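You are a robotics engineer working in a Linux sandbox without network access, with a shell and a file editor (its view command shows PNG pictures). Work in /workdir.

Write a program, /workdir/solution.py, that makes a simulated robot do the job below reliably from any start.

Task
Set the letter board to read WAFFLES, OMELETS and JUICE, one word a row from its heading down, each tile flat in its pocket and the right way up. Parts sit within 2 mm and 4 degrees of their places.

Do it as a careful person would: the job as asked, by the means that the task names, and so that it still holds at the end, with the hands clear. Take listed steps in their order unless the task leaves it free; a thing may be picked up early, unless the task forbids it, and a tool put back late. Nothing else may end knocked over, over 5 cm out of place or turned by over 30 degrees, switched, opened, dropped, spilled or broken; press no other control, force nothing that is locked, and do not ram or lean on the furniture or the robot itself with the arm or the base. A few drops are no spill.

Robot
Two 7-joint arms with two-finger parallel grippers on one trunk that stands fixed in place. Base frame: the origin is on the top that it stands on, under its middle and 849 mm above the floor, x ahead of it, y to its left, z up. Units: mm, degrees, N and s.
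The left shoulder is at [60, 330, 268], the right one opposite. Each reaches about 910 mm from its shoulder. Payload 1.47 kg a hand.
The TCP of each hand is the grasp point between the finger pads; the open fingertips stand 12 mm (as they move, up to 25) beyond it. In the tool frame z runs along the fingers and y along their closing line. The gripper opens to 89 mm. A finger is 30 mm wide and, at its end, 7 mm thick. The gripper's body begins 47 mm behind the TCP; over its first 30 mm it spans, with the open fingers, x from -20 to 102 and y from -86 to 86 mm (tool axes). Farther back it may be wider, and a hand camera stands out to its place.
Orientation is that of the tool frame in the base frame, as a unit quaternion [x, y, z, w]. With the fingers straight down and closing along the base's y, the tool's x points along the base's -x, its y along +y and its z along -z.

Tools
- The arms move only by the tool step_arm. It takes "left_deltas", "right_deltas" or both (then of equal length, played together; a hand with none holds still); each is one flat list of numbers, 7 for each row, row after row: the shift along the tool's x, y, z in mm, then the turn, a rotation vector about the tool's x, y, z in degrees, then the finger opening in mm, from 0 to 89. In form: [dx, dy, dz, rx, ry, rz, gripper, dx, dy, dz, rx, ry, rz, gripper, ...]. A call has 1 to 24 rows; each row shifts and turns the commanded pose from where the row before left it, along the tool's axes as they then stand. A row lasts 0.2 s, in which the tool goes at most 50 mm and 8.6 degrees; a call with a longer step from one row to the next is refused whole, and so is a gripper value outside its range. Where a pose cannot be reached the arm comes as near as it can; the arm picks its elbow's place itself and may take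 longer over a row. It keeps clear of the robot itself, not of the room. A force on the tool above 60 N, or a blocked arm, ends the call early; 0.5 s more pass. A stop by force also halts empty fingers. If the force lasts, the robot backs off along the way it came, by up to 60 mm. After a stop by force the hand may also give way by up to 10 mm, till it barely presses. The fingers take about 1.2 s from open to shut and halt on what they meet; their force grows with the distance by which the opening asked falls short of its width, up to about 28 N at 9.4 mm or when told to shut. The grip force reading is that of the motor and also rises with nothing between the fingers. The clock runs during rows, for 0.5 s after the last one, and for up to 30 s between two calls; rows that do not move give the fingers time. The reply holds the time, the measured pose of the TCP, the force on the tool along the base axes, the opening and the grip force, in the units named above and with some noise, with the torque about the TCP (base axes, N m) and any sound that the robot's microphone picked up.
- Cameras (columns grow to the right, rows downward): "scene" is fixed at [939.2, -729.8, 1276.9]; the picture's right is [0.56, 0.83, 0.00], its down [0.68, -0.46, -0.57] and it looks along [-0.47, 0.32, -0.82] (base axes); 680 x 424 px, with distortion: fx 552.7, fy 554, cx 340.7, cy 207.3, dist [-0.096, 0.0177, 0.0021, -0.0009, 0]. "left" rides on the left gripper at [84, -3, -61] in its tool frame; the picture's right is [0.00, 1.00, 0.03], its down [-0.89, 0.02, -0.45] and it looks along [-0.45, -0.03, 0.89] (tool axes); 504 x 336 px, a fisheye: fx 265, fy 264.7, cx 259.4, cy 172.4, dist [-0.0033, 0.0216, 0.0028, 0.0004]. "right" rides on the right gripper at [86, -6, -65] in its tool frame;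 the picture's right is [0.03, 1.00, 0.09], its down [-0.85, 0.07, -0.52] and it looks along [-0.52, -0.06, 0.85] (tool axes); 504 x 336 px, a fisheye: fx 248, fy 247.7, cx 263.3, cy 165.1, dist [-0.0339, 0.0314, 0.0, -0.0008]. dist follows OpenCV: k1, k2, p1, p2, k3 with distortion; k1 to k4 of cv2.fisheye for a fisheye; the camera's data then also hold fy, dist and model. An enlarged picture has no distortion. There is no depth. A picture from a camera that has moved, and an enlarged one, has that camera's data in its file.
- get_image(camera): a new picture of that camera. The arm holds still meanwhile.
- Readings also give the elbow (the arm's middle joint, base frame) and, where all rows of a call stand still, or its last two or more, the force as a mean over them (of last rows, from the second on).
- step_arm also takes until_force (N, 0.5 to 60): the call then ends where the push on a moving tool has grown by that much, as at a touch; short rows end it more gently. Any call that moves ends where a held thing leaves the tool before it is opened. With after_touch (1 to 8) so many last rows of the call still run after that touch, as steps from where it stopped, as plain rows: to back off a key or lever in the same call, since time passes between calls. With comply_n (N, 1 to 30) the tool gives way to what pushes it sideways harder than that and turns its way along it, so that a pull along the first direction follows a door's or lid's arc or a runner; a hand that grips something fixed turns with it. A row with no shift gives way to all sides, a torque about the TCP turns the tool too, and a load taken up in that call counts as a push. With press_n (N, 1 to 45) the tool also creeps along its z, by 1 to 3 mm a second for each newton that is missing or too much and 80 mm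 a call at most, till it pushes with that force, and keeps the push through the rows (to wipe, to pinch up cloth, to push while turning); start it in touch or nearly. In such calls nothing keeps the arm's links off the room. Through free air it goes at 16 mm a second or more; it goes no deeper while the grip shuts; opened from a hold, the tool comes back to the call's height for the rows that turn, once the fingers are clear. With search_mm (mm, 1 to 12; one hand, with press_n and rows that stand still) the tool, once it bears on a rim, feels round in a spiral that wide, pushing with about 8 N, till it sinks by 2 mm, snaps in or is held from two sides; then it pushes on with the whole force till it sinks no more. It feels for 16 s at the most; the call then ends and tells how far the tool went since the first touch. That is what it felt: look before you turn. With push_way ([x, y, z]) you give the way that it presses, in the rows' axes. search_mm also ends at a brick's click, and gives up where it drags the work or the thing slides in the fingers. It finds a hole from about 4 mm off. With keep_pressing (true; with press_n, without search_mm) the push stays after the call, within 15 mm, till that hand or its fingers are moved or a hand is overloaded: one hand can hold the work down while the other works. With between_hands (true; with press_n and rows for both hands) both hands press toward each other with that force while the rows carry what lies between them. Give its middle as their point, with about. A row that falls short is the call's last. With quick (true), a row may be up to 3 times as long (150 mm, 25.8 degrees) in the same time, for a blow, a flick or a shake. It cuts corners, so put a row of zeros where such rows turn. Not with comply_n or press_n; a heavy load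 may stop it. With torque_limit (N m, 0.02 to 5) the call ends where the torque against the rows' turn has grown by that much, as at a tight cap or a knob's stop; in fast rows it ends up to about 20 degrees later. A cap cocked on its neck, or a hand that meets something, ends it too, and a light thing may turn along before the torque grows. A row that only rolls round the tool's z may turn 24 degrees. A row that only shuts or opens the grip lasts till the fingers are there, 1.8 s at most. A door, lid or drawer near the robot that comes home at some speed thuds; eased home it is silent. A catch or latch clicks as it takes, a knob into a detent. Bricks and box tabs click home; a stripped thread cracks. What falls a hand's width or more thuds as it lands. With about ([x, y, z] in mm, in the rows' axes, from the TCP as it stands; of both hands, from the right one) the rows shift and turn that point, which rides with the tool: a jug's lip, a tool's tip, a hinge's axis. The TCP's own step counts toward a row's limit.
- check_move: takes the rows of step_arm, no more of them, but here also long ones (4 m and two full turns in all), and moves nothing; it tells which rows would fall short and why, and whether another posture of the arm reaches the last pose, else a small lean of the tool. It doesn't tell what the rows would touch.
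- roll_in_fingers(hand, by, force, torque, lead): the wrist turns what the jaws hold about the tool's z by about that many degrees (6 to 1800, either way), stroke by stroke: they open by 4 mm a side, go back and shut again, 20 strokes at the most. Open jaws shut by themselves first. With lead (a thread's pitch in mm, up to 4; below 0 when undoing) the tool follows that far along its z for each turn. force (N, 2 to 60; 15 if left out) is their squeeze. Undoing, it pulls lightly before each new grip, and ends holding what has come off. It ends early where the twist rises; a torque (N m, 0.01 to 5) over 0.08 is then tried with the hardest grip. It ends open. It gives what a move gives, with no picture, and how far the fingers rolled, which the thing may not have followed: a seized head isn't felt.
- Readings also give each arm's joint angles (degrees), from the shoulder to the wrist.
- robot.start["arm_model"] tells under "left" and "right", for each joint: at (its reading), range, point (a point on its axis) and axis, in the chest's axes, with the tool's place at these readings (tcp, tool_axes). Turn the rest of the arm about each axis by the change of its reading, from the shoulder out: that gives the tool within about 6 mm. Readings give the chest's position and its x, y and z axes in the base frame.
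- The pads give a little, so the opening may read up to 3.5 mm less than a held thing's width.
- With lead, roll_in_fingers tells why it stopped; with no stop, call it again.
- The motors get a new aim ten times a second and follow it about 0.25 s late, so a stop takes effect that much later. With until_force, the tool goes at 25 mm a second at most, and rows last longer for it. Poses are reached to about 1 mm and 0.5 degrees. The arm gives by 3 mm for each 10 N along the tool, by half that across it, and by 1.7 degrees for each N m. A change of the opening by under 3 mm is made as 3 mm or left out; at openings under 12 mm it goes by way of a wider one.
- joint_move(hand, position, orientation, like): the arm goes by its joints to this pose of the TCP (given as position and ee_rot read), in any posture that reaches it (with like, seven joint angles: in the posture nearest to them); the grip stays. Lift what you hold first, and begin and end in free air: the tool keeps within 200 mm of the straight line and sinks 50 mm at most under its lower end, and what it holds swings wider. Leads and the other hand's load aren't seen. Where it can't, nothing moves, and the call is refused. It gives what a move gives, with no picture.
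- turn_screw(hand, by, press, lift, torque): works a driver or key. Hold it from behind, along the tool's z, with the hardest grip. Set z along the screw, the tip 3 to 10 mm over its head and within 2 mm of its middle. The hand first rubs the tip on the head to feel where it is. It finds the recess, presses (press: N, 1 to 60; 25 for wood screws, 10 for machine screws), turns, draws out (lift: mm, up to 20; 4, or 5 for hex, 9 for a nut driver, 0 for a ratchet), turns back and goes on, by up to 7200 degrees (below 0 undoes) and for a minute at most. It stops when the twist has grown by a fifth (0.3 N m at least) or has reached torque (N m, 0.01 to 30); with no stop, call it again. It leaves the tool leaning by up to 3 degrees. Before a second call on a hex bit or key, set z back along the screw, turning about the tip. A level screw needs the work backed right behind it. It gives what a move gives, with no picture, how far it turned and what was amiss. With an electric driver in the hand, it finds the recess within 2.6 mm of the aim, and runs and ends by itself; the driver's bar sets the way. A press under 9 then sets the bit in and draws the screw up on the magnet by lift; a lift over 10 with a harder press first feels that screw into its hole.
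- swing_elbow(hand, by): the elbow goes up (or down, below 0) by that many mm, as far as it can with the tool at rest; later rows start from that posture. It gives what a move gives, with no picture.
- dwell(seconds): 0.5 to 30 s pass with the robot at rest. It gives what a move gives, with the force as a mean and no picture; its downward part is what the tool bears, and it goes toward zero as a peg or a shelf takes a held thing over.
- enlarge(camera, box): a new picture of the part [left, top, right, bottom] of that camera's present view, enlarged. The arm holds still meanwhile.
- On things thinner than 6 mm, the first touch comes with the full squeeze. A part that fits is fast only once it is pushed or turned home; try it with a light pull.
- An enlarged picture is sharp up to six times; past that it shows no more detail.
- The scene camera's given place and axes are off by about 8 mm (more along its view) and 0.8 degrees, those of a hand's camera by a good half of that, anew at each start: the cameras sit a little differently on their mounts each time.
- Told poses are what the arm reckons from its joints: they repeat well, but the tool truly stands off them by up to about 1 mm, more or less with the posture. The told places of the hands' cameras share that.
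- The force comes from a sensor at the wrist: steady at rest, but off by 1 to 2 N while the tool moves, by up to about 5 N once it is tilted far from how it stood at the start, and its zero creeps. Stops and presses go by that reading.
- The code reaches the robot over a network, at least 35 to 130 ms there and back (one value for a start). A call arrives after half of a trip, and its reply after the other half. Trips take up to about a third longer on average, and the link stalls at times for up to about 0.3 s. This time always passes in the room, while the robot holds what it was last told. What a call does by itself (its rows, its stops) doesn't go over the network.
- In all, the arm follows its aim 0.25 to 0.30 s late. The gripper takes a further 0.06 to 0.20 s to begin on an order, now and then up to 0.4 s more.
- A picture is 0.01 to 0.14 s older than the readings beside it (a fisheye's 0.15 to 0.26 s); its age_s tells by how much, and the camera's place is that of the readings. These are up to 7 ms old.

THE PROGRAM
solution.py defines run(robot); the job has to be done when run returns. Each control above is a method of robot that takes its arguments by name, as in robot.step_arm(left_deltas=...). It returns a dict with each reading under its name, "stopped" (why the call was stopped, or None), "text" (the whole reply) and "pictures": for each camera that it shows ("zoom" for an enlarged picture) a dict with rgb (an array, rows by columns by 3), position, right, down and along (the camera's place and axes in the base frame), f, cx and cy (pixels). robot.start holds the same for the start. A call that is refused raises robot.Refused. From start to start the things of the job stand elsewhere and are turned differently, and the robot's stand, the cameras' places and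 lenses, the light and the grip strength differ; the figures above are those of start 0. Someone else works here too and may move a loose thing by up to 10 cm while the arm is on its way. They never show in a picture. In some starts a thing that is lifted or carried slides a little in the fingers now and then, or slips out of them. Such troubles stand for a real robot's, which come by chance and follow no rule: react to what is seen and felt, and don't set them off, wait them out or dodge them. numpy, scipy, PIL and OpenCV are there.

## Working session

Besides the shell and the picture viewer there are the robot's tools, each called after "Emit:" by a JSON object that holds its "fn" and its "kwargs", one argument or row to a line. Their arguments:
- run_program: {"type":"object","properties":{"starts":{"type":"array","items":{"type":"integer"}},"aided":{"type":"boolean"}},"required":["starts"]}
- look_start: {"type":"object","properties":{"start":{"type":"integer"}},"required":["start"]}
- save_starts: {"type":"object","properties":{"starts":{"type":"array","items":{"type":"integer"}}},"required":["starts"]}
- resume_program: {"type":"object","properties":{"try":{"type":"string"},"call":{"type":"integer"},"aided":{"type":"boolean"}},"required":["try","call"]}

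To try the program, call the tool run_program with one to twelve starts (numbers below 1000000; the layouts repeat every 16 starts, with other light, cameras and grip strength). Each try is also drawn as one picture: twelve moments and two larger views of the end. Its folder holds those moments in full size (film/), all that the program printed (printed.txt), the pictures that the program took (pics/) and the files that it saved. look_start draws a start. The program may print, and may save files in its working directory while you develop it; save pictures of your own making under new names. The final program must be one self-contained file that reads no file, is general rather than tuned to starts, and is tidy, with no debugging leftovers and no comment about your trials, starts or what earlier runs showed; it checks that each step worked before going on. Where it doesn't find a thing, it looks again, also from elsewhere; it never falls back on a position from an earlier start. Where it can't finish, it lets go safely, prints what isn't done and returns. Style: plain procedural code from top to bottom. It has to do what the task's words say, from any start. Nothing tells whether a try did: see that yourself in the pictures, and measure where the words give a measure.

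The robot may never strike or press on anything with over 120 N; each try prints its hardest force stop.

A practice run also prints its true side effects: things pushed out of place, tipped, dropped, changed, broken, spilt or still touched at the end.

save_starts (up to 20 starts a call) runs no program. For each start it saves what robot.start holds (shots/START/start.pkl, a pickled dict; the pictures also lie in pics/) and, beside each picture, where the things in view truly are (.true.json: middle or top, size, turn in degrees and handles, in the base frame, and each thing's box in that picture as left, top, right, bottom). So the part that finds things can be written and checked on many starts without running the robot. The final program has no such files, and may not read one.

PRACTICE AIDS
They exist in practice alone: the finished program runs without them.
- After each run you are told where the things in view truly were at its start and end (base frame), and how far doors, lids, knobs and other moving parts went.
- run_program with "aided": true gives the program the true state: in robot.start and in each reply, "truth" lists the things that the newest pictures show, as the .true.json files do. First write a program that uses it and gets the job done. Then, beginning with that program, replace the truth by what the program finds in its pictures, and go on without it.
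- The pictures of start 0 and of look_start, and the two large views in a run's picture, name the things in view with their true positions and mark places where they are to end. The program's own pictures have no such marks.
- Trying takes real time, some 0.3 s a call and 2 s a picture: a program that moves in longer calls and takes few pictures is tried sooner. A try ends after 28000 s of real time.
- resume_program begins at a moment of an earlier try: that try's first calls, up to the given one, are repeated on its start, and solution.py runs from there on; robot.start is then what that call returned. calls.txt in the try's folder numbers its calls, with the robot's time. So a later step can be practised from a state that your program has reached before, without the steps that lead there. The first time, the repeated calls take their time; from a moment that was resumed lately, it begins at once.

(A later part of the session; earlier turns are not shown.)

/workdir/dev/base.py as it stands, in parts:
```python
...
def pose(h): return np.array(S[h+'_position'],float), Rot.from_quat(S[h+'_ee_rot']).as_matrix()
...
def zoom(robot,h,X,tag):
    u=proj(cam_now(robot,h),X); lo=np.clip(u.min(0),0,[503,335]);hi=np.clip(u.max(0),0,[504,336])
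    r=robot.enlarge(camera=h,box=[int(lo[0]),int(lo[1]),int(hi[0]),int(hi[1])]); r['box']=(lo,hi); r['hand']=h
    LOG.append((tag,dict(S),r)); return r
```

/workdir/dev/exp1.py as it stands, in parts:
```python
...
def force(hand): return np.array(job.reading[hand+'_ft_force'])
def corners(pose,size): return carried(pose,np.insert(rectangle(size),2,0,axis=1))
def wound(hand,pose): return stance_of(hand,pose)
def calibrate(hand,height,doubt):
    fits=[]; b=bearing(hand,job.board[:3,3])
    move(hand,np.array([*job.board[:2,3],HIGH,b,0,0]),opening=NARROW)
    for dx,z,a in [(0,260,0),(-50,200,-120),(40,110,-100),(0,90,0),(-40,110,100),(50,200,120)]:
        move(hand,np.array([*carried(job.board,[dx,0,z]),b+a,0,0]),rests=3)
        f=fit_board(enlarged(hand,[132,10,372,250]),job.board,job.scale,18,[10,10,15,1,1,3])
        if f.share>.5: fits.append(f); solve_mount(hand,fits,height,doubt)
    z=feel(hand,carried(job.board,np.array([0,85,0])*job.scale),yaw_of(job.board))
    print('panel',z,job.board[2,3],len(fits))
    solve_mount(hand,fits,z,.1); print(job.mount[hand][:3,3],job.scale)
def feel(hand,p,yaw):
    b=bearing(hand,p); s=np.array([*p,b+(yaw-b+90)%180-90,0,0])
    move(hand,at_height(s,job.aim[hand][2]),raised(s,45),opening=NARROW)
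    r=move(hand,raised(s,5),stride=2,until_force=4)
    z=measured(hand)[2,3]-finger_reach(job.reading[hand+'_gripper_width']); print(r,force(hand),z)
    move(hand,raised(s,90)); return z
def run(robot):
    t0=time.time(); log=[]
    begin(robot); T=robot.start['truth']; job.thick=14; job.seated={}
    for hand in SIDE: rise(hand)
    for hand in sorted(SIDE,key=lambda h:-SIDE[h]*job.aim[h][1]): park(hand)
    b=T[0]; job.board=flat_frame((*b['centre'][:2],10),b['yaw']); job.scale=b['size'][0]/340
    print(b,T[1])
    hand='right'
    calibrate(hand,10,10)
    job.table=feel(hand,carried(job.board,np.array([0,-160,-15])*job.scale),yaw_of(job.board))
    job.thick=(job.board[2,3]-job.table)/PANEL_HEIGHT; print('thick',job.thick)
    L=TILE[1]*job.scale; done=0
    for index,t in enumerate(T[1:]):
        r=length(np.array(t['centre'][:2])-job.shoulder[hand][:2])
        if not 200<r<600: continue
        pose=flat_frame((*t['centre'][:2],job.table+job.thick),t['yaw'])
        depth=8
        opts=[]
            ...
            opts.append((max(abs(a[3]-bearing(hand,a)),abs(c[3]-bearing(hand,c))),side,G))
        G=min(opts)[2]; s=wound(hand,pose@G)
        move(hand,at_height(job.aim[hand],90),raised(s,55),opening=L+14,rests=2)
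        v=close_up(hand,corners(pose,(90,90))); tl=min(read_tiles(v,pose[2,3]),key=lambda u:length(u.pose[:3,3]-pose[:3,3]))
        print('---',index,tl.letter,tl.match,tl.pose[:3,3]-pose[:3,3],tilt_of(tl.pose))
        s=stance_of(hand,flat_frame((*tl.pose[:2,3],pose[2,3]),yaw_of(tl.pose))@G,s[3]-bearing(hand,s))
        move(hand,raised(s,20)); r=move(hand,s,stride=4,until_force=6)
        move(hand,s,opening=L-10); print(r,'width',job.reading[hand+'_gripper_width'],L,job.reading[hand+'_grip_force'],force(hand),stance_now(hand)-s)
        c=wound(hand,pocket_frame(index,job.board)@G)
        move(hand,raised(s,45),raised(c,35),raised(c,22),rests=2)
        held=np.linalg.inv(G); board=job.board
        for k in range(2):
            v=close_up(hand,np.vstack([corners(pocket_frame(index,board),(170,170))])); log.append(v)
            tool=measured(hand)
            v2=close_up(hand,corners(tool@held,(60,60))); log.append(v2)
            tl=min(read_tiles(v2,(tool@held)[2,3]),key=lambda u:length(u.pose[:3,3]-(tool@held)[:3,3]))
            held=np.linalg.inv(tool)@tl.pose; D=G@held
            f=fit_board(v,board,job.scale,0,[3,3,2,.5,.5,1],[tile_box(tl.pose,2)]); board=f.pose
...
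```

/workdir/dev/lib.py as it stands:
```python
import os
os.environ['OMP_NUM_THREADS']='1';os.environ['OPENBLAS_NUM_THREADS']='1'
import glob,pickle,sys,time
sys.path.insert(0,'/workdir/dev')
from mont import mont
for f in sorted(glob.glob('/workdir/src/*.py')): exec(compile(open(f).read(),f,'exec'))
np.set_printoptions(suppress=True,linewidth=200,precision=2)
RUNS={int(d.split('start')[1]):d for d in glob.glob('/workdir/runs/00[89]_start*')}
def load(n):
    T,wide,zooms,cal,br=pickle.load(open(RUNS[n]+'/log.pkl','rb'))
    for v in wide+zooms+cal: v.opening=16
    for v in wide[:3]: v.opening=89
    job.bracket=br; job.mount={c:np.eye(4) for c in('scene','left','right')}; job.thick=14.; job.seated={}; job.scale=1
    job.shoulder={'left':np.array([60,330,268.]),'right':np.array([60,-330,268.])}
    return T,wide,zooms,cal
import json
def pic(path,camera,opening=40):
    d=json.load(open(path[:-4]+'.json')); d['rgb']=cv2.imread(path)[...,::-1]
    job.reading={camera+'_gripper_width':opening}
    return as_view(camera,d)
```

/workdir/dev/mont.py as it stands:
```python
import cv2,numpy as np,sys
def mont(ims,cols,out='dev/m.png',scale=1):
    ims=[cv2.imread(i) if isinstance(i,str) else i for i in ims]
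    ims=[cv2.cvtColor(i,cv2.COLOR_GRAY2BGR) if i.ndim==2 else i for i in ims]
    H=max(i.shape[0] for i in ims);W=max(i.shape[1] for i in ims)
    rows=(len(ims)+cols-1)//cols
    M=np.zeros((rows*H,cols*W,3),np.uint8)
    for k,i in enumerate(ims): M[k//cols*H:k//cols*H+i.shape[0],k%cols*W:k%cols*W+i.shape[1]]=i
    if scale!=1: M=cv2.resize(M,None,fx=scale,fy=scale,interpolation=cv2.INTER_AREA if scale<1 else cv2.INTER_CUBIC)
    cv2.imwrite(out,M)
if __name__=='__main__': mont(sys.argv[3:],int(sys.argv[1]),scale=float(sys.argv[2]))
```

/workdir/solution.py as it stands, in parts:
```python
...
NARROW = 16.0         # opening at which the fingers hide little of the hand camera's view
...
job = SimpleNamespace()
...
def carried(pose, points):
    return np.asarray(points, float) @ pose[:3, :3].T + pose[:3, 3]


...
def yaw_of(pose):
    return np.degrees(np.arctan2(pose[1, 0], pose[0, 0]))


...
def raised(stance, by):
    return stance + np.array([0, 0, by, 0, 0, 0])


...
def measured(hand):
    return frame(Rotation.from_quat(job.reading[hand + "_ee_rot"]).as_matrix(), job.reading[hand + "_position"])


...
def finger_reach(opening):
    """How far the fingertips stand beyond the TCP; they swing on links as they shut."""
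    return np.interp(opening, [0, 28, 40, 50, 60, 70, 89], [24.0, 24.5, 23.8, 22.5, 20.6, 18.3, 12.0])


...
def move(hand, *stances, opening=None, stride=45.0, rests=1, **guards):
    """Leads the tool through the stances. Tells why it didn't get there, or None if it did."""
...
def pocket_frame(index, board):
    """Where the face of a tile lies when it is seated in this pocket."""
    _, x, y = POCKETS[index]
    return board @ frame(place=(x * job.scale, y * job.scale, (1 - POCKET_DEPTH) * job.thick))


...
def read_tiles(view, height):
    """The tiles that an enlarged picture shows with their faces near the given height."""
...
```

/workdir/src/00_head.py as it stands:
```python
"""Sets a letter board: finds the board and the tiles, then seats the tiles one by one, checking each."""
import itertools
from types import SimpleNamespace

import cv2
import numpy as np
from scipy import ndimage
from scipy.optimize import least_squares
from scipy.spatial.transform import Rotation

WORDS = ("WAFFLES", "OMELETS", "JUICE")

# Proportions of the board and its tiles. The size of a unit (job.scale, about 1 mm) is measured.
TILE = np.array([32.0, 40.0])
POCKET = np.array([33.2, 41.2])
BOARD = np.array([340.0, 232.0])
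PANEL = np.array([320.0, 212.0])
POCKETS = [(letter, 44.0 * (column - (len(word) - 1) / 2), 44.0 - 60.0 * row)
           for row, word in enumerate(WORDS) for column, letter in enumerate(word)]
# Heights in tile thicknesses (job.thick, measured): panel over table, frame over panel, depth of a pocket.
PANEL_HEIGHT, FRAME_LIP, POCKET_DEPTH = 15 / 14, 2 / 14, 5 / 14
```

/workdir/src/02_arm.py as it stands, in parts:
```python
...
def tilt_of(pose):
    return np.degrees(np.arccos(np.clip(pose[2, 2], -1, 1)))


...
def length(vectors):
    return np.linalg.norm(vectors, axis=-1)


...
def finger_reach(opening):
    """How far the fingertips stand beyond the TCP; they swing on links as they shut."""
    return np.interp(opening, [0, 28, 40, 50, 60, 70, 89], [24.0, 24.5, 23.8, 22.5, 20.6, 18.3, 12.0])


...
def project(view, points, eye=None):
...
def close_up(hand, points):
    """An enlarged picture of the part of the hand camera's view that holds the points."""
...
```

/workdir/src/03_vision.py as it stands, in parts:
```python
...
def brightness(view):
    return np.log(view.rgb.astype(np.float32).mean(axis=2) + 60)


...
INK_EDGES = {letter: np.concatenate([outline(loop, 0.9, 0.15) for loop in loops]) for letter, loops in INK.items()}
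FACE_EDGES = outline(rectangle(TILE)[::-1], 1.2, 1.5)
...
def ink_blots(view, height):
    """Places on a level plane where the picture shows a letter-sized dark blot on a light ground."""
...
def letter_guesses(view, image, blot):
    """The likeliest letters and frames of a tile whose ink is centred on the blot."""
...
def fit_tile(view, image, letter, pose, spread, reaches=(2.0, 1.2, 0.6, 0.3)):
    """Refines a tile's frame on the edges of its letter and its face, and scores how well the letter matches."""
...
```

```bash
cd /workdir && python - <<'EOF'
s=open('dev/exp1.py').read()
s=s.replace('''def feel(hand,p,yaw):''','''def feel(hand,p,yaw,op=NARROW):''').replace("raised(s,45),opening=NARROW)","raised(s,45),opening=op)")
s=s.replace('''print(r,force(hand),z)
    move(hand,raised(s,90)); return z''','''print('feel',p,bool(r),force(hand),z,job.reading[hand+'_gripper_width'])
    for k in range(2):
        move(hand,raised(job.aim[hand],-1.2),rests=3); print('    ',force(hand),measured(hand)[2,3]-finger_reach(job.reading[hand+'_gripper_width']))
    move(hand,raised(s,70)); return z''')
s=s.replace('''    job.table=feel(''','''    for p,op in [((132,-76,0),16),((-132,-76,0),16),((120,85,0),16),((0,14,0),16),((0,-16,0),8),((0,-16,0),40),((0,-16,0),55),((0,111,0),16)]:
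        feel(hand,carried(job.board,np.array(p)*job.scale),yaw_of(job.board),op)
    job.table=feel(''').replace("np.array([0,85,0])","np.array([-132,-76,0])")
open('dev/exp1.py','w').write(s)
EOF
cat src/0[0-3]*.py dev/exp1.py > solution.py; python -c "import solution"
```

```text
(no output)
```

Emit:
{"fn": "run_program", "kwargs": {
  "starts": [3],
  "aided": true
}}

```text
start 3: the program crashed; ended at 141 s after 75 calls; force stops 0; side effects: none; picture: runs/011_start3/film.png
truly, at the start (base frame, mm): letter board middle [399.0, 1.0, 6.0], turned 90.0 degrees; letter tile middle [526.0, -408.0, 4.0], turned 83.0 degrees; letter tile middle [422.0, 348.0, 4.0], turned -146.0 degrees; letter tile middle [683.0, -245.0, 4.0], turned 83.0 degrees; letter tile middle [354.0, 433.0, 4.0], turned 11.0 degrees; letter tile middle [294.0, 304.0, 4.0], turned -64.0 degrees; letter tile middle [386.0, -211.0, 4.0], turned 93.0 degrees; letter tile middle [402.0, 227.0, 4.0], turned -54.0 degrees; letter tile middle [384.0, -387.0, 4.0], turned -144.0 degrees; letter tile middle [269.0, -266.0, 4.0], turned -78.0 degrees; letter tile middle [622.0, 320.0, 4.0], turned 142.0 degrees; letter tile middle [555.0, -280.0, 4.0], turned -79.0 degrees; letter tile middle [220.0, 198.0, 4.0], turned 53.0 degrees; letter tile middle [401.0, -299.0, 4.0], turned 8.0 degrees; letter tile middle [465.0, -232.0, 4.0], turned -27.0 degrees; letter tile middle [535.0, 313.0, 4.0], turned 46.0 degrees
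truly, at the end (base frame, mm): letter board middle [399.0, 1.0, 6.0], turned 90.0 degrees; letter tile middle [482.0, -337.0, 4.0], turned 84.0 degrees; letter tile middle [422.0, 348.0, 4.0], turned -146.0 degrees; letter tile middle [683.0, -245.0, 4.0], turned 83.0 degrees; letter tile middle [354.0, 433.0, 4.0], turned 11.0 degrees; letter tile middle [294.0, 304.0, 4.0], turned -64.0 degrees; letter tile middle [386.0, -211.0, 4.0], turned 93.0 degrees; letter tile middle [402.0, 227.0, 4.0], turned -54.0 degrees; letter tile middle [384.0, -387.0, 4.0], turned -144.0 degrees; letter tile middle [269.0, -266.0, 4.0], turned -78.0 degrees; letter tile middle [622.0, 320.0, 4.0], turned 142.0 degrees; letter tile middle [555.0, -280.0, 4.0], turned -79.0 degrees; letter tile middle [220.0, 198.0, 4.0], turned 53.0 degrees; letter tile middle [401.0, -299.0, 4.0], turned 8.0 degrees; letter tile middle [465.0, -232.0, 4.0], turned -27.0 degrees; letter tile middle [535.0, 313.0, 4.0], turned 46.0 degrees
name': 'letter board', 'centre': [399.0, 1.0, 6.0], 'size': [346.0, 236.0, 20.0], 'yaw': 90.0, 'tilt': 0, 'foot_top_z': [-4.0, 16.0]} {'name': 'letter tile', 'centre': [526.0, -408.0, 4.0], 'size': [33.0, 41.0, 16.0], 'yaw': 83.0, 'tilt': 0, 'foot_top_z': [-4.0, 12.0]}
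feel [ 475.78 -133.62   12.49] True [-0.4 -0.3  2.3] 15.414285714285718 16.0
     [ 0.  -0.1  3. ] 15.314285714285717
     [ 0.5 -0.1  4.8] 15.314285714285717
panel 15.414285714285718 12.487367771963928 6
[ 0.07  1.27 -3.07] 1.0178376662560362
feel [475.49 135.08  15.41] True [-0.1  0.2  0.3] 15.414285714285718 16.0
     [-0.3 -0.9  4.3] 15.414285714285718
     [-0.6 -1.1  5.1] 15.314285714285717
feel [ 475.77 -133.62   15.41] True [0.  0.1 0.3] 15.214285714285715 16.0
     [ 0.  -0.3  2.7] 15.214285714285715
     [-1.5 -1.5  5.7] 15.214285714285715
feel [311.63 122.7   15.41] True [ 0.1 -0.2  1.1] 15.514285714285712 16.0
     [ 0.1 -0.7  2.8] 15.414285714285718
     [-0.3 -1.8  5.2] 15.314285714285717
feel [384.03   0.63  15.41] True [-0.1  0.2  0.2] 15.414285714285718 16.0
     [-0.5 -0.9  3. ] 15.414285714285718
     [-1.  -1.9  5.4] 15.314285714285717
feel [414.56   0.67  15.41] True [ 0.1  0.4 -0.1] 9.55714285714286 8.0
     [-0.1  0.5  2.3] 9.55714285714286
     [-0.6 -0.7  5. ] 9.55714285714286
feel [414.56   0.67  15.41] True [-0.1  0.   0.3] 14.900000000000002 40.0
     [-0.4 -0.7  2.5] 14.8
     [-1.4 -2.1  5.3] 14.765
feel [414.56   0.67  15.41] True [ 0.2  0.3 -0.3] 15.006999999999998 55.3
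     [0.1 0.1 2.8] 14.806999999999995
     [-0.5 -1.   5.1] 14.806999999999995
feel [285.3    0.53  15.41] True [-0.3  0.4 -0.3] 15.214285714285715 16.0
     [ 0.  -0.4  2.3] 15.114285714285714
     [-0.7 -2.1  5.8] 15.214285714285715
feel [561.13   0.82   0.15] True [-0.1 -0.1  0.3] -3.2857142857142847 16.0
     [-0.6 -0.4  2.3] -3.2857142857142847
     [-1.4 -1.1  4.2] -3.385714285714286
thick 17.4531309188716
--- 0 W 0.9901853980401615 [-0.38  0.06 -0.17] 0.18178795305182377
None width 40.8 40.71350665024145 21.7 [-0.3  0.1  0. ] [ 0.38  0.44  0.43 -0.18 -0.08 -0.09]
Traceback (most recent call last):
  File "solution.py", line 737, in run
    tl=min(read_tiles(v2,(tool@held)[2,3]),key=lambda u:length(u.pose[:3,3]-(tool@held)[:3,3]))
ValueError: min() iterable argument is empty
```

```bash
cd /workdir && python - <<'EOF'
s=open('src/00_head.py').read().replace("15 / 14, 2 / 14, 5 / 14","16 / 14, 1 / 14, 5 / 14"); open('src/00_head.py','w').write(s)
s=open('src/02_arm.py').read().replace("[24.0, 24.5, 23.8, 22.5, 20.6, 18.3, 12.0]","[24.5, 24.8, 23.8, 22.5, 20.6, 18.3, 12.0]"); open('src/02_arm.py','w').write(s)
s=open('dev/exp1.py').read()
a=s.index("    for k in range(2):\n        move(hand,raised(job.aim[hand],-1.2)"); b=s.index("    move(hand,raised(s,70))")
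s=s[:a]+s[b:]
a=s.index("    for p,op in"); b=s.index("    job.table=feel(")
s=s[:a]+s[b:]
open('dev/exp1.py','w').write(s)
a=s.index("        c=wound(hand,pocket_frame(index,job.board)@G)\n        move"); b=s.index("        done+=1")
s=s[:a]+'''        def look(tag):
            tool=measured(hand); held=np.linalg.inv(G)
            v2=close_up(hand,corners(tool@held,(60,60))); R=read_tiles(v2,(tool@held)[2,3])
            if not R: print(tag,'LOST',job.reading[hand+'_gripper_width']); return
            tl=min(R,key=lambda u:length(u.pose[:3,3]-(tool@held)[:3,3])); D=G@np.linalg.inv(tool)@tl.pose
            print(tag,round(job.reading['time'],1),D[:3,3],Rotation.from_matrix(D[:3,:3]).as_rotvec(degrees=True),job.reading[hand+'_gripper_width'],job.reading[hand+'_grip_force'])
        look('shut'); print(move(hand,raised(s,45)) or '',end=''); look('up')
        print(move(hand,raised(s,45)+[-60,150,0,20,0,0]) or '',end=''); look('away')
        print(move(hand,raised(s,45)) or '',end=''); look('back')
        move(hand,raised(s,10)); move(hand,raised(s,-1),stride=3,until_force=4); move(hand,job.aim[hand],opening=L+10); move(hand,raised(s,45))
'''+s[b:]
s=s.replace("depth=8","depth=[12,8,12,8,6,10][done]; print('depth',depth)")
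open('dev/exp2.py','w').write(s)
EOF
cat src/0[0-3]*.py dev/exp2.py > solution.py; python -c "import solution"
```

```text
(no output)
```

Emit:
{"fn": "run_program", "kwargs": {
  "starts": [3,19],
  "aided": true
}}

```text
start 3: the program ran to its end; ended at 163 s after 121 calls; force stops 0; side effects: none; picture: runs/012_start3/film.png
truly, at the start (base frame, mm): letter board middle [399.0, 1.0, 6.0], turned 90.0 degrees; letter tile middle [526.0, -408.0, 4.0], turned 83.0 degrees; letter tile middle [422.0, 348.0, 4.0], turned -146.0 degrees; letter tile middle [683.0, -245.0, 4.0], turned 83.0 degrees; letter tile middle [354.0, 433.0, 4.0], turned 11.0 degrees; letter tile middle [294.0, 304.0, 4.0], turned -64.0 degrees; letter tile middle [386.0, -211.0, 4.0], turned 93.0 degrees; letter tile middle [402.0, 227.0, 4.0], turned -54.0 degrees; letter tile middle [384.0, -387.0, 4.0], turned -144.0 degrees; letter tile middle [269.0, -266.0, 4.0], turned -78.0 degrees; letter tile middle [622.0, 320.0, 4.0], turned 142.0 degrees; letter tile middle [555.0, -280.0, 4.0], turned -79.0 degrees; letter tile middle [220.0, 198.0, 4.0], turned 53.0 degrees; letter tile middle [401.0, -299.0, 4.0], turned 8.0 degrees; letter tile middle [465.0, -232.0, 4.0], turned -27.0 degrees; letter tile middle [535.0, 313.0, 4.0], turned 46.0 degrees
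truly, at the end (base frame, mm): letter board middle [399.0, 1.0, 6.0], turned 90.0 degrees; letter tile middle [527.0, -408.0, 4.0], turned 83.0 degrees; letter tile middle [422.0, 348.0, 4.0], turned -146.0 degrees; letter tile middle [683.0, -245.0, 4.0], turned 83.0 degrees; letter tile middle [354.0, 433.0, 4.0], turned 11.0 degrees; letter tile middle [294.0, 304.0, 4.0], turned -64.0 degrees; letter tile middle [386.0, -210.0, 4.0], turned 93.0 degrees; letter tile middle [402.0, 227.0, 4.0], turned -54.0 degrees; letter tile middle [384.0, -387.0, 4.0], turned -144.0 degrees; letter tile middle [269.0, -266.0, 4.0], turned -78.0 degrees; letter tile middle [622.0, 320.0, 4.0], turned 142.0 degrees; letter tile middle [555.0, -279.0, 4.0], turned -79.0 degrees; letter tile middle [221.0, 198.0, 4.0], turned 53.0 degrees; letter tile middle [401.0, -299.0, 4.0], turned 8.0 degrees; letter tile middle [465.0, -232.0, 4.0], turned -27.0 degrees; letter tile middle [535.0, 313.0, 4.0], turned 46.0 degrees
4.0, 12.0]}
feel [ 475.78 -133.57   11.49] True [-0.6 -0.7  4.2] 15.028571428571432 16.0
panel 15.028571428571432 11.493728536693013 6
[-0.01  1.1  -2.72] 1.0174178600169759
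feel [561.06   0.85  -0.23] True [-0.1  0.1  0.3] -3.5714285714285694 16.0
thick 16.274631257649286
depth 12
--- 0 W 0.9901954253283048 [-0.42  0.3   0.89] 0.17303087876732323
None width 40.8 40.696714400679035 21.9 [0.  0.5 0.2] [-1.08  0.1   0.39  0.07  0.16  0.01]
shut 55.6 [-2.78  0.11 -1.15] [-0.12  1.78 -0.49] 40.8 21.9
up 56.8 [-3.2   0.38 -1.4 ] [-0.66  1.48 -0.02] 40.8 22.2
away 58.5 [-3.    0.26 -1.47] [-0.02  0.7  -0.09] 40.8 21.9
back 60.5 [-3.05  0.2  -4.02] [-0.67  0.45  0.1 ] 40.8 22.1
depth 8
--- 5 E 0.9912315252591195 [-0.59  0.11  0.87] 0.6052840122114677
None width 40.8 40.696714400679035 22.3 [-0.2  0.2  0.2] [ 0.19  0.09  0.69  0.02 -0.   -0.16]
shut 73.4 [0.54 0.5  0.21] [ 0.39 -0.06  0.04] 40.8 22.3
up 74.6 [0.09 0.05 0.17] [ 0.12 -0.18 -0.03] 40.8 21.9
away 76.5 [-2.23  0.4  -1.73] [ 0.3   0.37 -0.29] 40.8 22.3
back 78.3 [0.48 0.28 0.17] [-0.   0.1  0.1] 40.8 22.4
depth 12
--- 7 O 0.9933855038769468 [-0.61  0.17  0.78] 0.5229608620448413
None width 40.8 40.696714400679035 22.4 [0.2 0.2 0.2] [ 0.01  0.03 -0.21 -0.05  0.04  0.11]
shut LOST 40.8
up 93.0 [ 2.1  -0.31 -0.79] [ 0.18 -1.75 -0.42] 40.8 22.9
away 94.8 [ 1.9   0.02 -1.16] [ -1.97  -0.2  179.95] 40.8 22.7
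back 96.5 [ 2.13 -0.22 -0.76] [ 0.48 -1.56 -0.3 ] 40.8 21.9
depth 8
--- 8 M 0.9901921455126683 [-0.2  -1.14  0.63] 0.15750220254808106
None width 40.8 40.696714400679035 22.1 [ 0.3 -0.1  0.1] [-0.5  -0.16  0.29 -0.01  0.02  0.16]
shut 111.8 [-2.67  0.28 -1.54] [-0.76  1.09  0.2 ] 40.8 22.1
up 112.9 [-2.81  0.   -1.98] [-0.77  0.97  0.13] 40.8 22.6
away 114.7 [-2.55  0.07 -1.56] [-0.36  0.58  0.08] 40.8 22.7
back 116.5 [-2.64  0.07 -1.5 ] [-0.48  0.51  0.16] 40.8 22.3
depth 6
--- 10 L 0.9945787721950735 [-0.21  0.63  0.87] 0.5694189164423195
None width 40.8 40.696714400679035 22.4 [0.  0.1 0.1] [-0.19 -0.43 -0.21 -0.25 -0.1  -0.23]
shut LOST 40.8
up LOST 40.8
away LOST 40.8
back 134.2 [-1.67 -0.23 -0.56] [0.38 0.18 0.04] 40.8 22.4
depth 10
--- 11 E 0.9901377673574072 [-0.29 -0.72  0.51] 0.4945421582947299
None width 40.8 40.696714400679035 22.6 [ 0.   0.1 -0.1] [-0.61 -0.48 -0.51 -0.15  0.2   0.15]
shut 148.5 [0.77 0.02 0.9 ] [-0.52  0.07  0.19] 40.8 22.6
up LOST 40.8
the arm fell shortaway 150.9 [-0.23  1.01  0.43] [-0.77  0.27  0.87] 40.8 21.8
back 152.0 [-0.52  0.26 -0.2 ] [-1.06  0.73  0.78] 40.8 22.8

start 19: the program crashed; ended at 121 s after 89 calls; force stops 0; side effects: none; picture: runs/012_start19/film.png
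truly, at the start (base frame, mm): letter board middle [399.0, 1.0, 6.0], turned 90.0 degrees; letter tile middle [526.0, -408.0, 4.0], turned 83.0 degrees; letter tile middle [422.0, 348.0, 4.0], turned -146.0 degrees; letter tile middle [683.0, -245.0, 4.0], turned 83.0 degrees; letter tile middle [354.0, 433.0, 4.0], turned 11.0 degrees; letter tile middle [294.0, 304.0, 4.0], turned -64.0 degrees; letter tile middle [386.0, -211.0, 4.0], turned 93.0 degrees; letter tile middle [402.0, 227.0, 4.0], turned -54.0 degrees; letter tile middle [384.0, -387.0, 4.0], turned -144.0 degrees; letter tile middle [269.0, -266.0, 4.0], turned -78.0 degrees; letter tile middle [622.0, 320.0, 4.0], turned 142.0 degrees; letter tile middle [555.0, -280.0, 4.0], turned -79.0 degrees; letter tile middle [220.0, 198.0, 4.0], turned 53.0 degrees; letter tile middle [401.0, -299.0, 4.0], turned 8.0 degrees; letter tile middle [465.0, -232.0, 4.0], turned -27.0 degrees; letter tile middle [535.0, 313.0, 4.0], turned 46.0 degrees
truly, at the end (base frame, mm): letter board middle [399.0, 1.0, 6.0], turned 90.0 degrees; letter tile middle [527.0, -408.0, 4.0], turned 83.0 degrees; letter tile middle [422.0, 348.0, 4.0], turned -146.0 degrees; letter tile middle [683.0, -245.0, 4.0], turned 83.0 degrees; letter tile middle [354.0, 433.0, 4.0], turned 11.0 degrees; letter tile middle [294.0, 304.0, 4.0], turned -64.0 degrees; letter tile middle [385.0, -210.0, 4.0], turned 93.0 degrees; letter tile middle [402.0, 227.0, 4.0], turned -54.0 degrees; letter tile middle [385.0, -387.0, 4.0], turned -143.0 degrees; letter tile middle [269.0, -266.0, 4.0], turned -78.0 degrees; letter tile middle [622.0, 320.0, 4.0], turned 142.0 degrees; letter tile middle [555.0, -280.0, 4.0], turned -79.0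 degrees; letter tile middle [220.0, 198.0, 4.0], turned 53.0 degrees; letter tile middle [401.0, -299.0, 4.0], turned 8.0 degrees; letter tile middle [465.0, -232.0, 4.0], turned -27.0 degrees; letter tile middle [535.0, 313.0, 4.0], turned 46.0 degrees
{'name': 'letter board', 'centre': [399.0, 1.0, 6.0], 'size': [346.0, 236.0, 20.0], 'yaw': 90.0, 'tilt': 0, 'foot_top_z': [-4.0, 16.0]} {'name': 'letter tile', 'centre': [526.0, -408.0, 4.0], 'size': [33.0, 41.0, 16.0], 'yaw': 83.0, 'tilt': 0, 'foot_top_z': [-4.0, 12.0]}
feel [ 476.24 -133.64   12.78] True [ 0.  -0.2  0. ] 14.729642857142856 15.9
panel 14.729642857142856 12.780857353975799 6
[ 1.65 -1.51 -2.07] 1.01713227683322
feel [561.63   0.66  -0.53] True [ 0.  -0.9  0.1] -4.3703571428571415 15.9
thick 16.71246365378878
depth 12
--- 0 W 0.9914054144019128 [ 0.31 -0.38  0.88] 0.2862171059028796
None width 40.7 40.6852910733288 23.7 [0.3 0.  0. ] [-0.81  0.28  0.25 -0.22  0.1  -0.24]
shut 53.5 [-2.29 -0.25 -1.15] [0.25 1.49 0.14] 40.7 23.7
up 54.5 [-2.34 -0.08 -1.21] [0.08 1.02 0.01] 40.7 24.6
away 56.2 [-1.99 -0.35 -1.14] [0.28 0.88 0.02] 40.7 24.2
back 58.1 [-2.28 -0.11 -1.53] [ 0.22  0.85 -0.07] 40.7 24.7
depth 8
--- 5 E 0.9913285654421743 [-0.53  0.68  1.1 ] 0.1383079193615364
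None width 40.7 40.6852910733288 25.5 [ 0.  -0.3  0. ] [ 0.43 -0.28 -0.15  0.12 -0.08 -0.08]
shut 70.7 [0.31 0.1  1.41] [0.44 0.07 0.02] 40.7 25.5
up LOST 40.7
away LOST 40.7
back 75.4 [-0.62 -0.05  0.7 ] [ 0.98  0.09 -0.85] 40.7 25.4
depth 12
--- 7 O 0.994040291210743 [-0.19 -0.49  0.85] 0.40933739263387325
None width 40.7 40.6852910733288 24.8 [ 0.6 -0.5  0.4] [-0.41 -0.21 -0.35  0.12  0.07 -0.14]
shut LOST 40.7
up LOST 40.7
away LOST 40.7
back LOST 40.7
depth 8
--- 8 M 0.991052825740449 [ 0.49 -0.67  1.34] 0.42517969462253763
None width 40.7 40.6852910733288 25.4 [ 0.2 -0.4  0.3] [ 0.41 -0.03 -0.35  0.03 -0.11 -0.23]
shut 107.4 [-1.4  -0.01  0.09] [-0.12  0.67  0.52] 40.7 25.4
up 108.7 [-1.93 -0.   -0.53] [0.09 0.86 0.15] 40.7 24.9
away 110.4 [-2.14 -0.02 -0.26] [-0.07  0.8   0.17] 40.7 25.7
back 112.1 [-2.15  0.   -0.38] [0.07 0.67 0.09] 40.7 24.6
depth 6
Traceback (most recent call last):
  File "solution.py", line 721, in run
    v=close_up(hand,corners(pose,(90,90))); tl=min(read_tiles(v,pose[2,3]),key=lambda u:length(u.pose[:3,3]-pose[:3,3]))
                                               ~~~^^^^^^^^^^^^^^^^^^^^^^^^^^^^^^^^^^^^^^^^^^^^^^^^^^^^^^^^^^^^^^^^^^^^^^
ValueError: min() iterable argument is empty
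```

```bash
cd /workdir; python dev/mont.py 8 0.45 $(ls runs/012_start3/pics/*zoom.png | tail -30) $(ls runs/012_start19/pics/*zoom.png | tail -21)
```

```text
(no output)
```

View /workdir/dev/m.png

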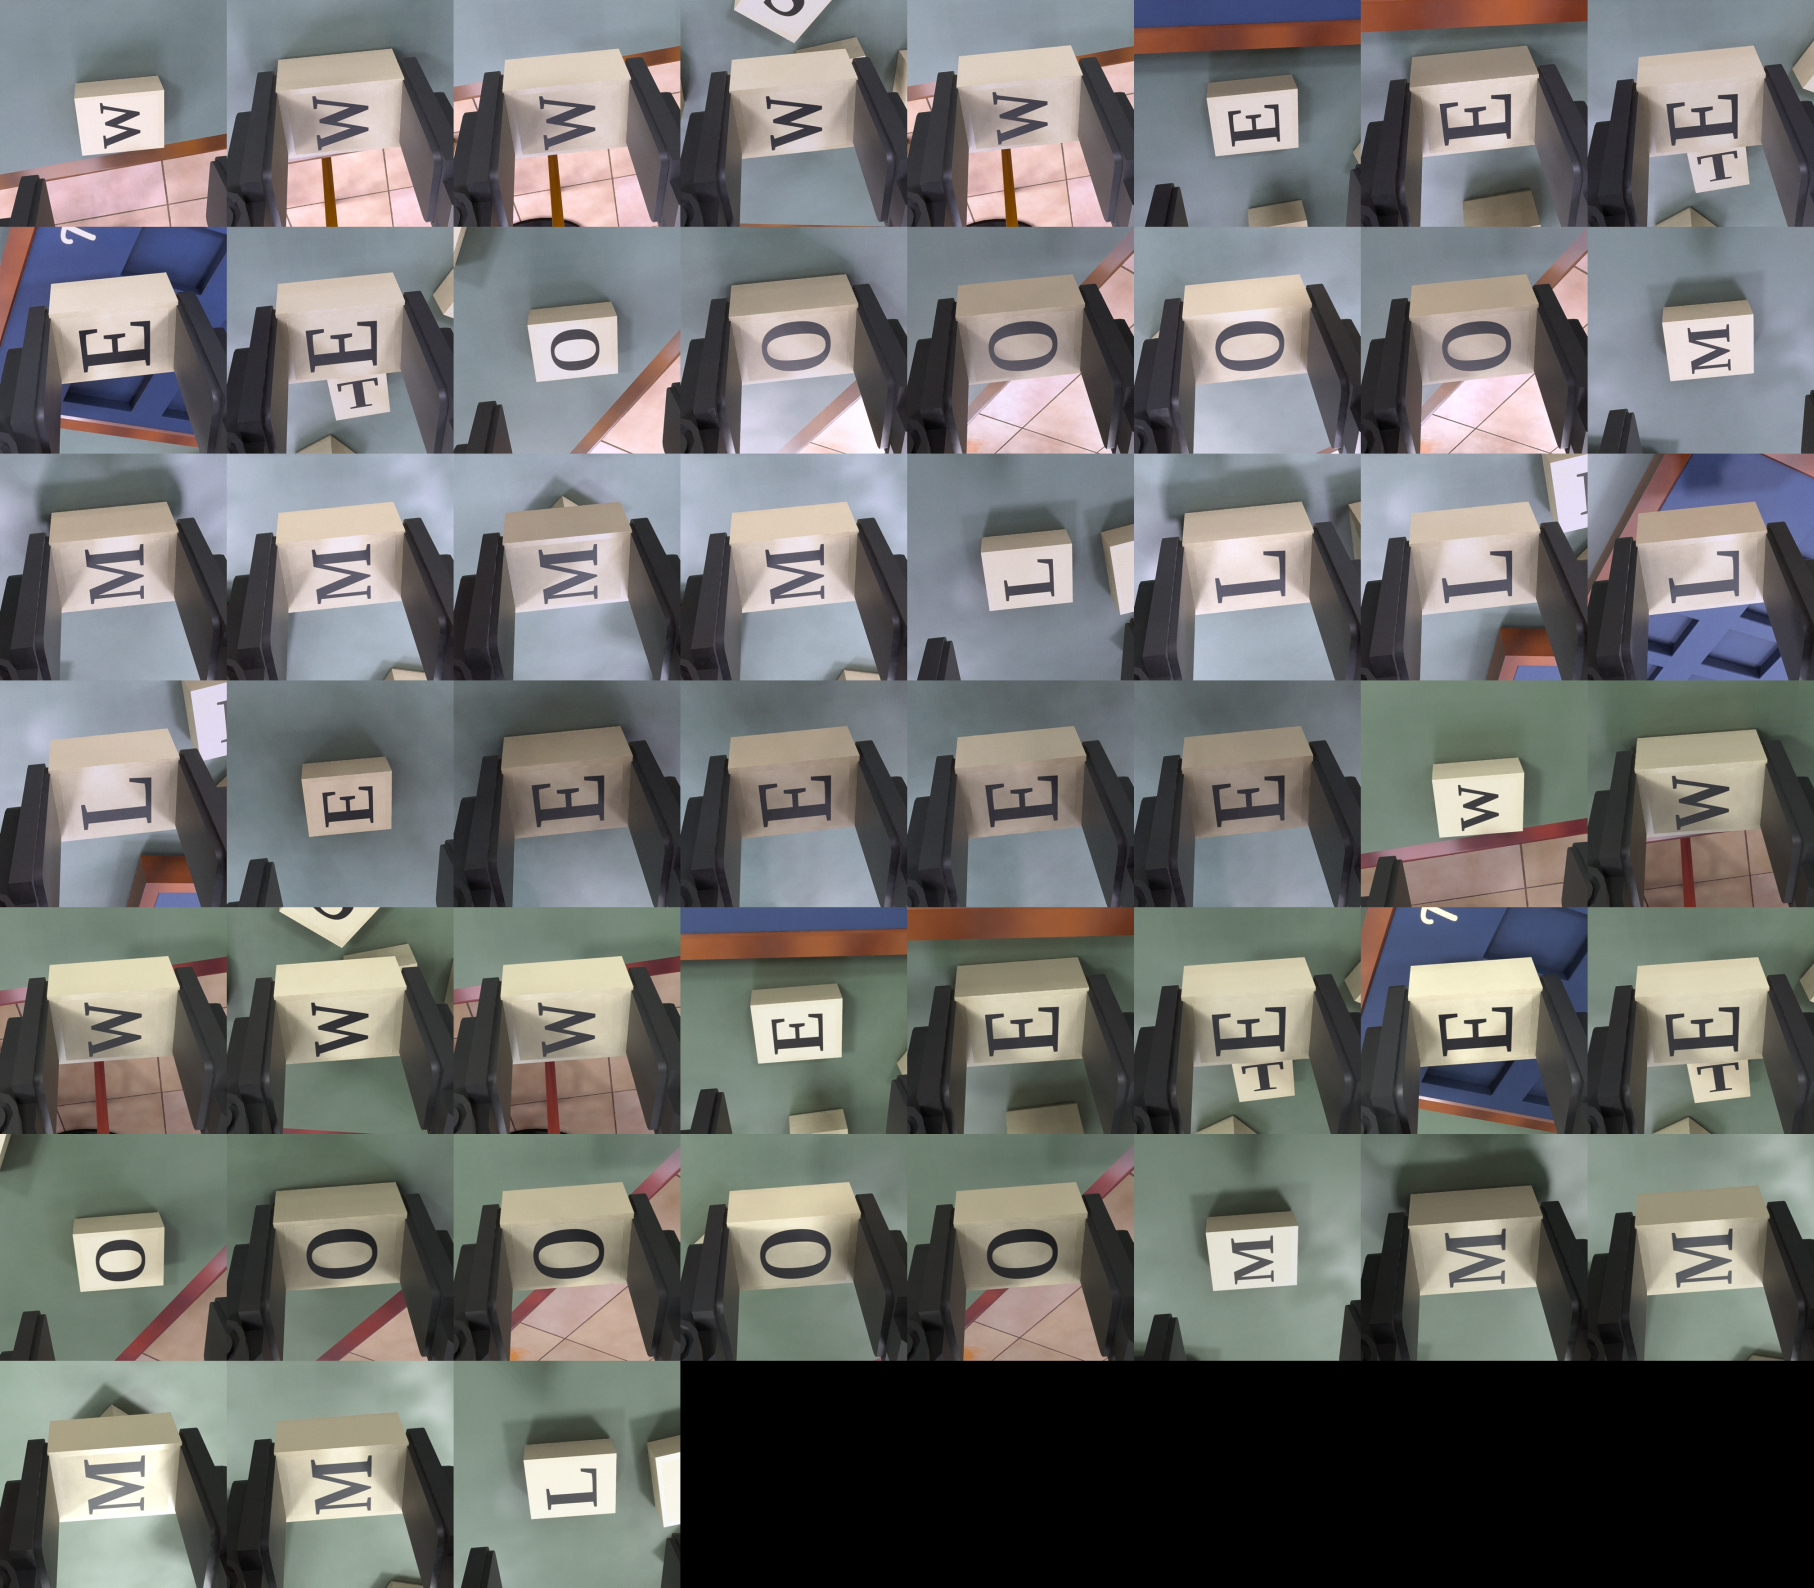

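```bash
cd /workdir/dev; cat > t2.py <<'EOF'
from lib import *
_,job.mount,job.bracket,job.board,job.scale,job.thick=pickle.load(open('../runs/012_start3/log.pkl','rb'))
P=sorted(glob.glob('../runs/012_start3/pics/*zoom.png'))[-30:]
ims=[]
for k in (0,1,6,11,16,20,21,22):
    v=pic(P[k],'right'); tool=v.told@np.linalg.inv(job.bracket['right']); depth=[12,8,12,8,6,10][k//5]
    h=tool[2,3]-23.7+depth-(55 if k%5==0 else 0); im=brightness(v); o=v.rgb[...,::-1].copy(); best=None
    for b in ink_blots(v,h):
        for l,p in letter_guesses(v,im,b):
            f=fit_tile(v,im,l,p,[10, 10, 15, 15, 15, 10]); print(k,l,round(f.match,3),np.array(f.shares),f.whole,f.pose[:3,3]-[*tool[:2,3],h],tilt_of(f.pose))
            if best is None or f.match>best.match: best=f
    o=cv2.resize(o,None,fx=2,fy=2,interpolation=cv2.INTER_CUBIC)
    if best:
      for p in project(v,carried(best.pose,np.vstack([FACE_EDGES,INK_EDGES[best.letter]])[:,:3]*job.scale)): cv2.circle(o,tuple(np.round(p*2+.5).astype(int)),1,(0,0,255),-1)
    ims.append(o[200:750,200:850])
mont(ims,3,'m.png')
EOF
python t2.py
```

```text
0 W 0.991 [0.79 0.91] True [ 0.65 -0.04  0.91] 0.21841399225951516
1 I 0.599 [0.18 0.38] True [-11.37 -34.72  -0.77] 5.60809640174766
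1 I 0.601 [0.13 0.45] True [-11.82 -36.32  -1.92] 5.662913438205043
1 J 0.573 [0.33 0.17] True [-10.3  -37.1   -2.27] 0.6853544970522903
1 W 0.975 [0.82 0.5 ] True [-0.77 -2.76 -1.8 ] 1.1880281990014834
6 E 0.956 [0.79 0.43] True [-0.52  0.47 -0.08] 0.3343122969334355
6 F 0.436 [0.27 0.04] True [ 13.97 -52.04  -5.92] 19.734752940001997
6 J 0.521 [0.53 0.  ] True [ 13.2  -42.81  -0.92] 20.579079270744305
11 O 0.954 [0.68 0.75] True [-1.45 -0.53 -1.07] 1.285654144005772
11 O 0.944 [0.74 0.73] True [-1.55 -0.63 -1.3 ] 1.25569081288718
16 M 0.964 [0.78 0.51] True [-0.16  2.66 -1.83] 1.007371493405038
20 L 0.995 [0.75 0.65] True [-0.41  0.77  1.57] 0.1693582464950246
21 L 0.963 [0.71 0.53] True [-0.11  1.7  -0.84] 1.6510173634109195
22 L 0.953 [0.44 0.44] True [ 0.04  1.3  -0.62] 0.38809307490302186
```

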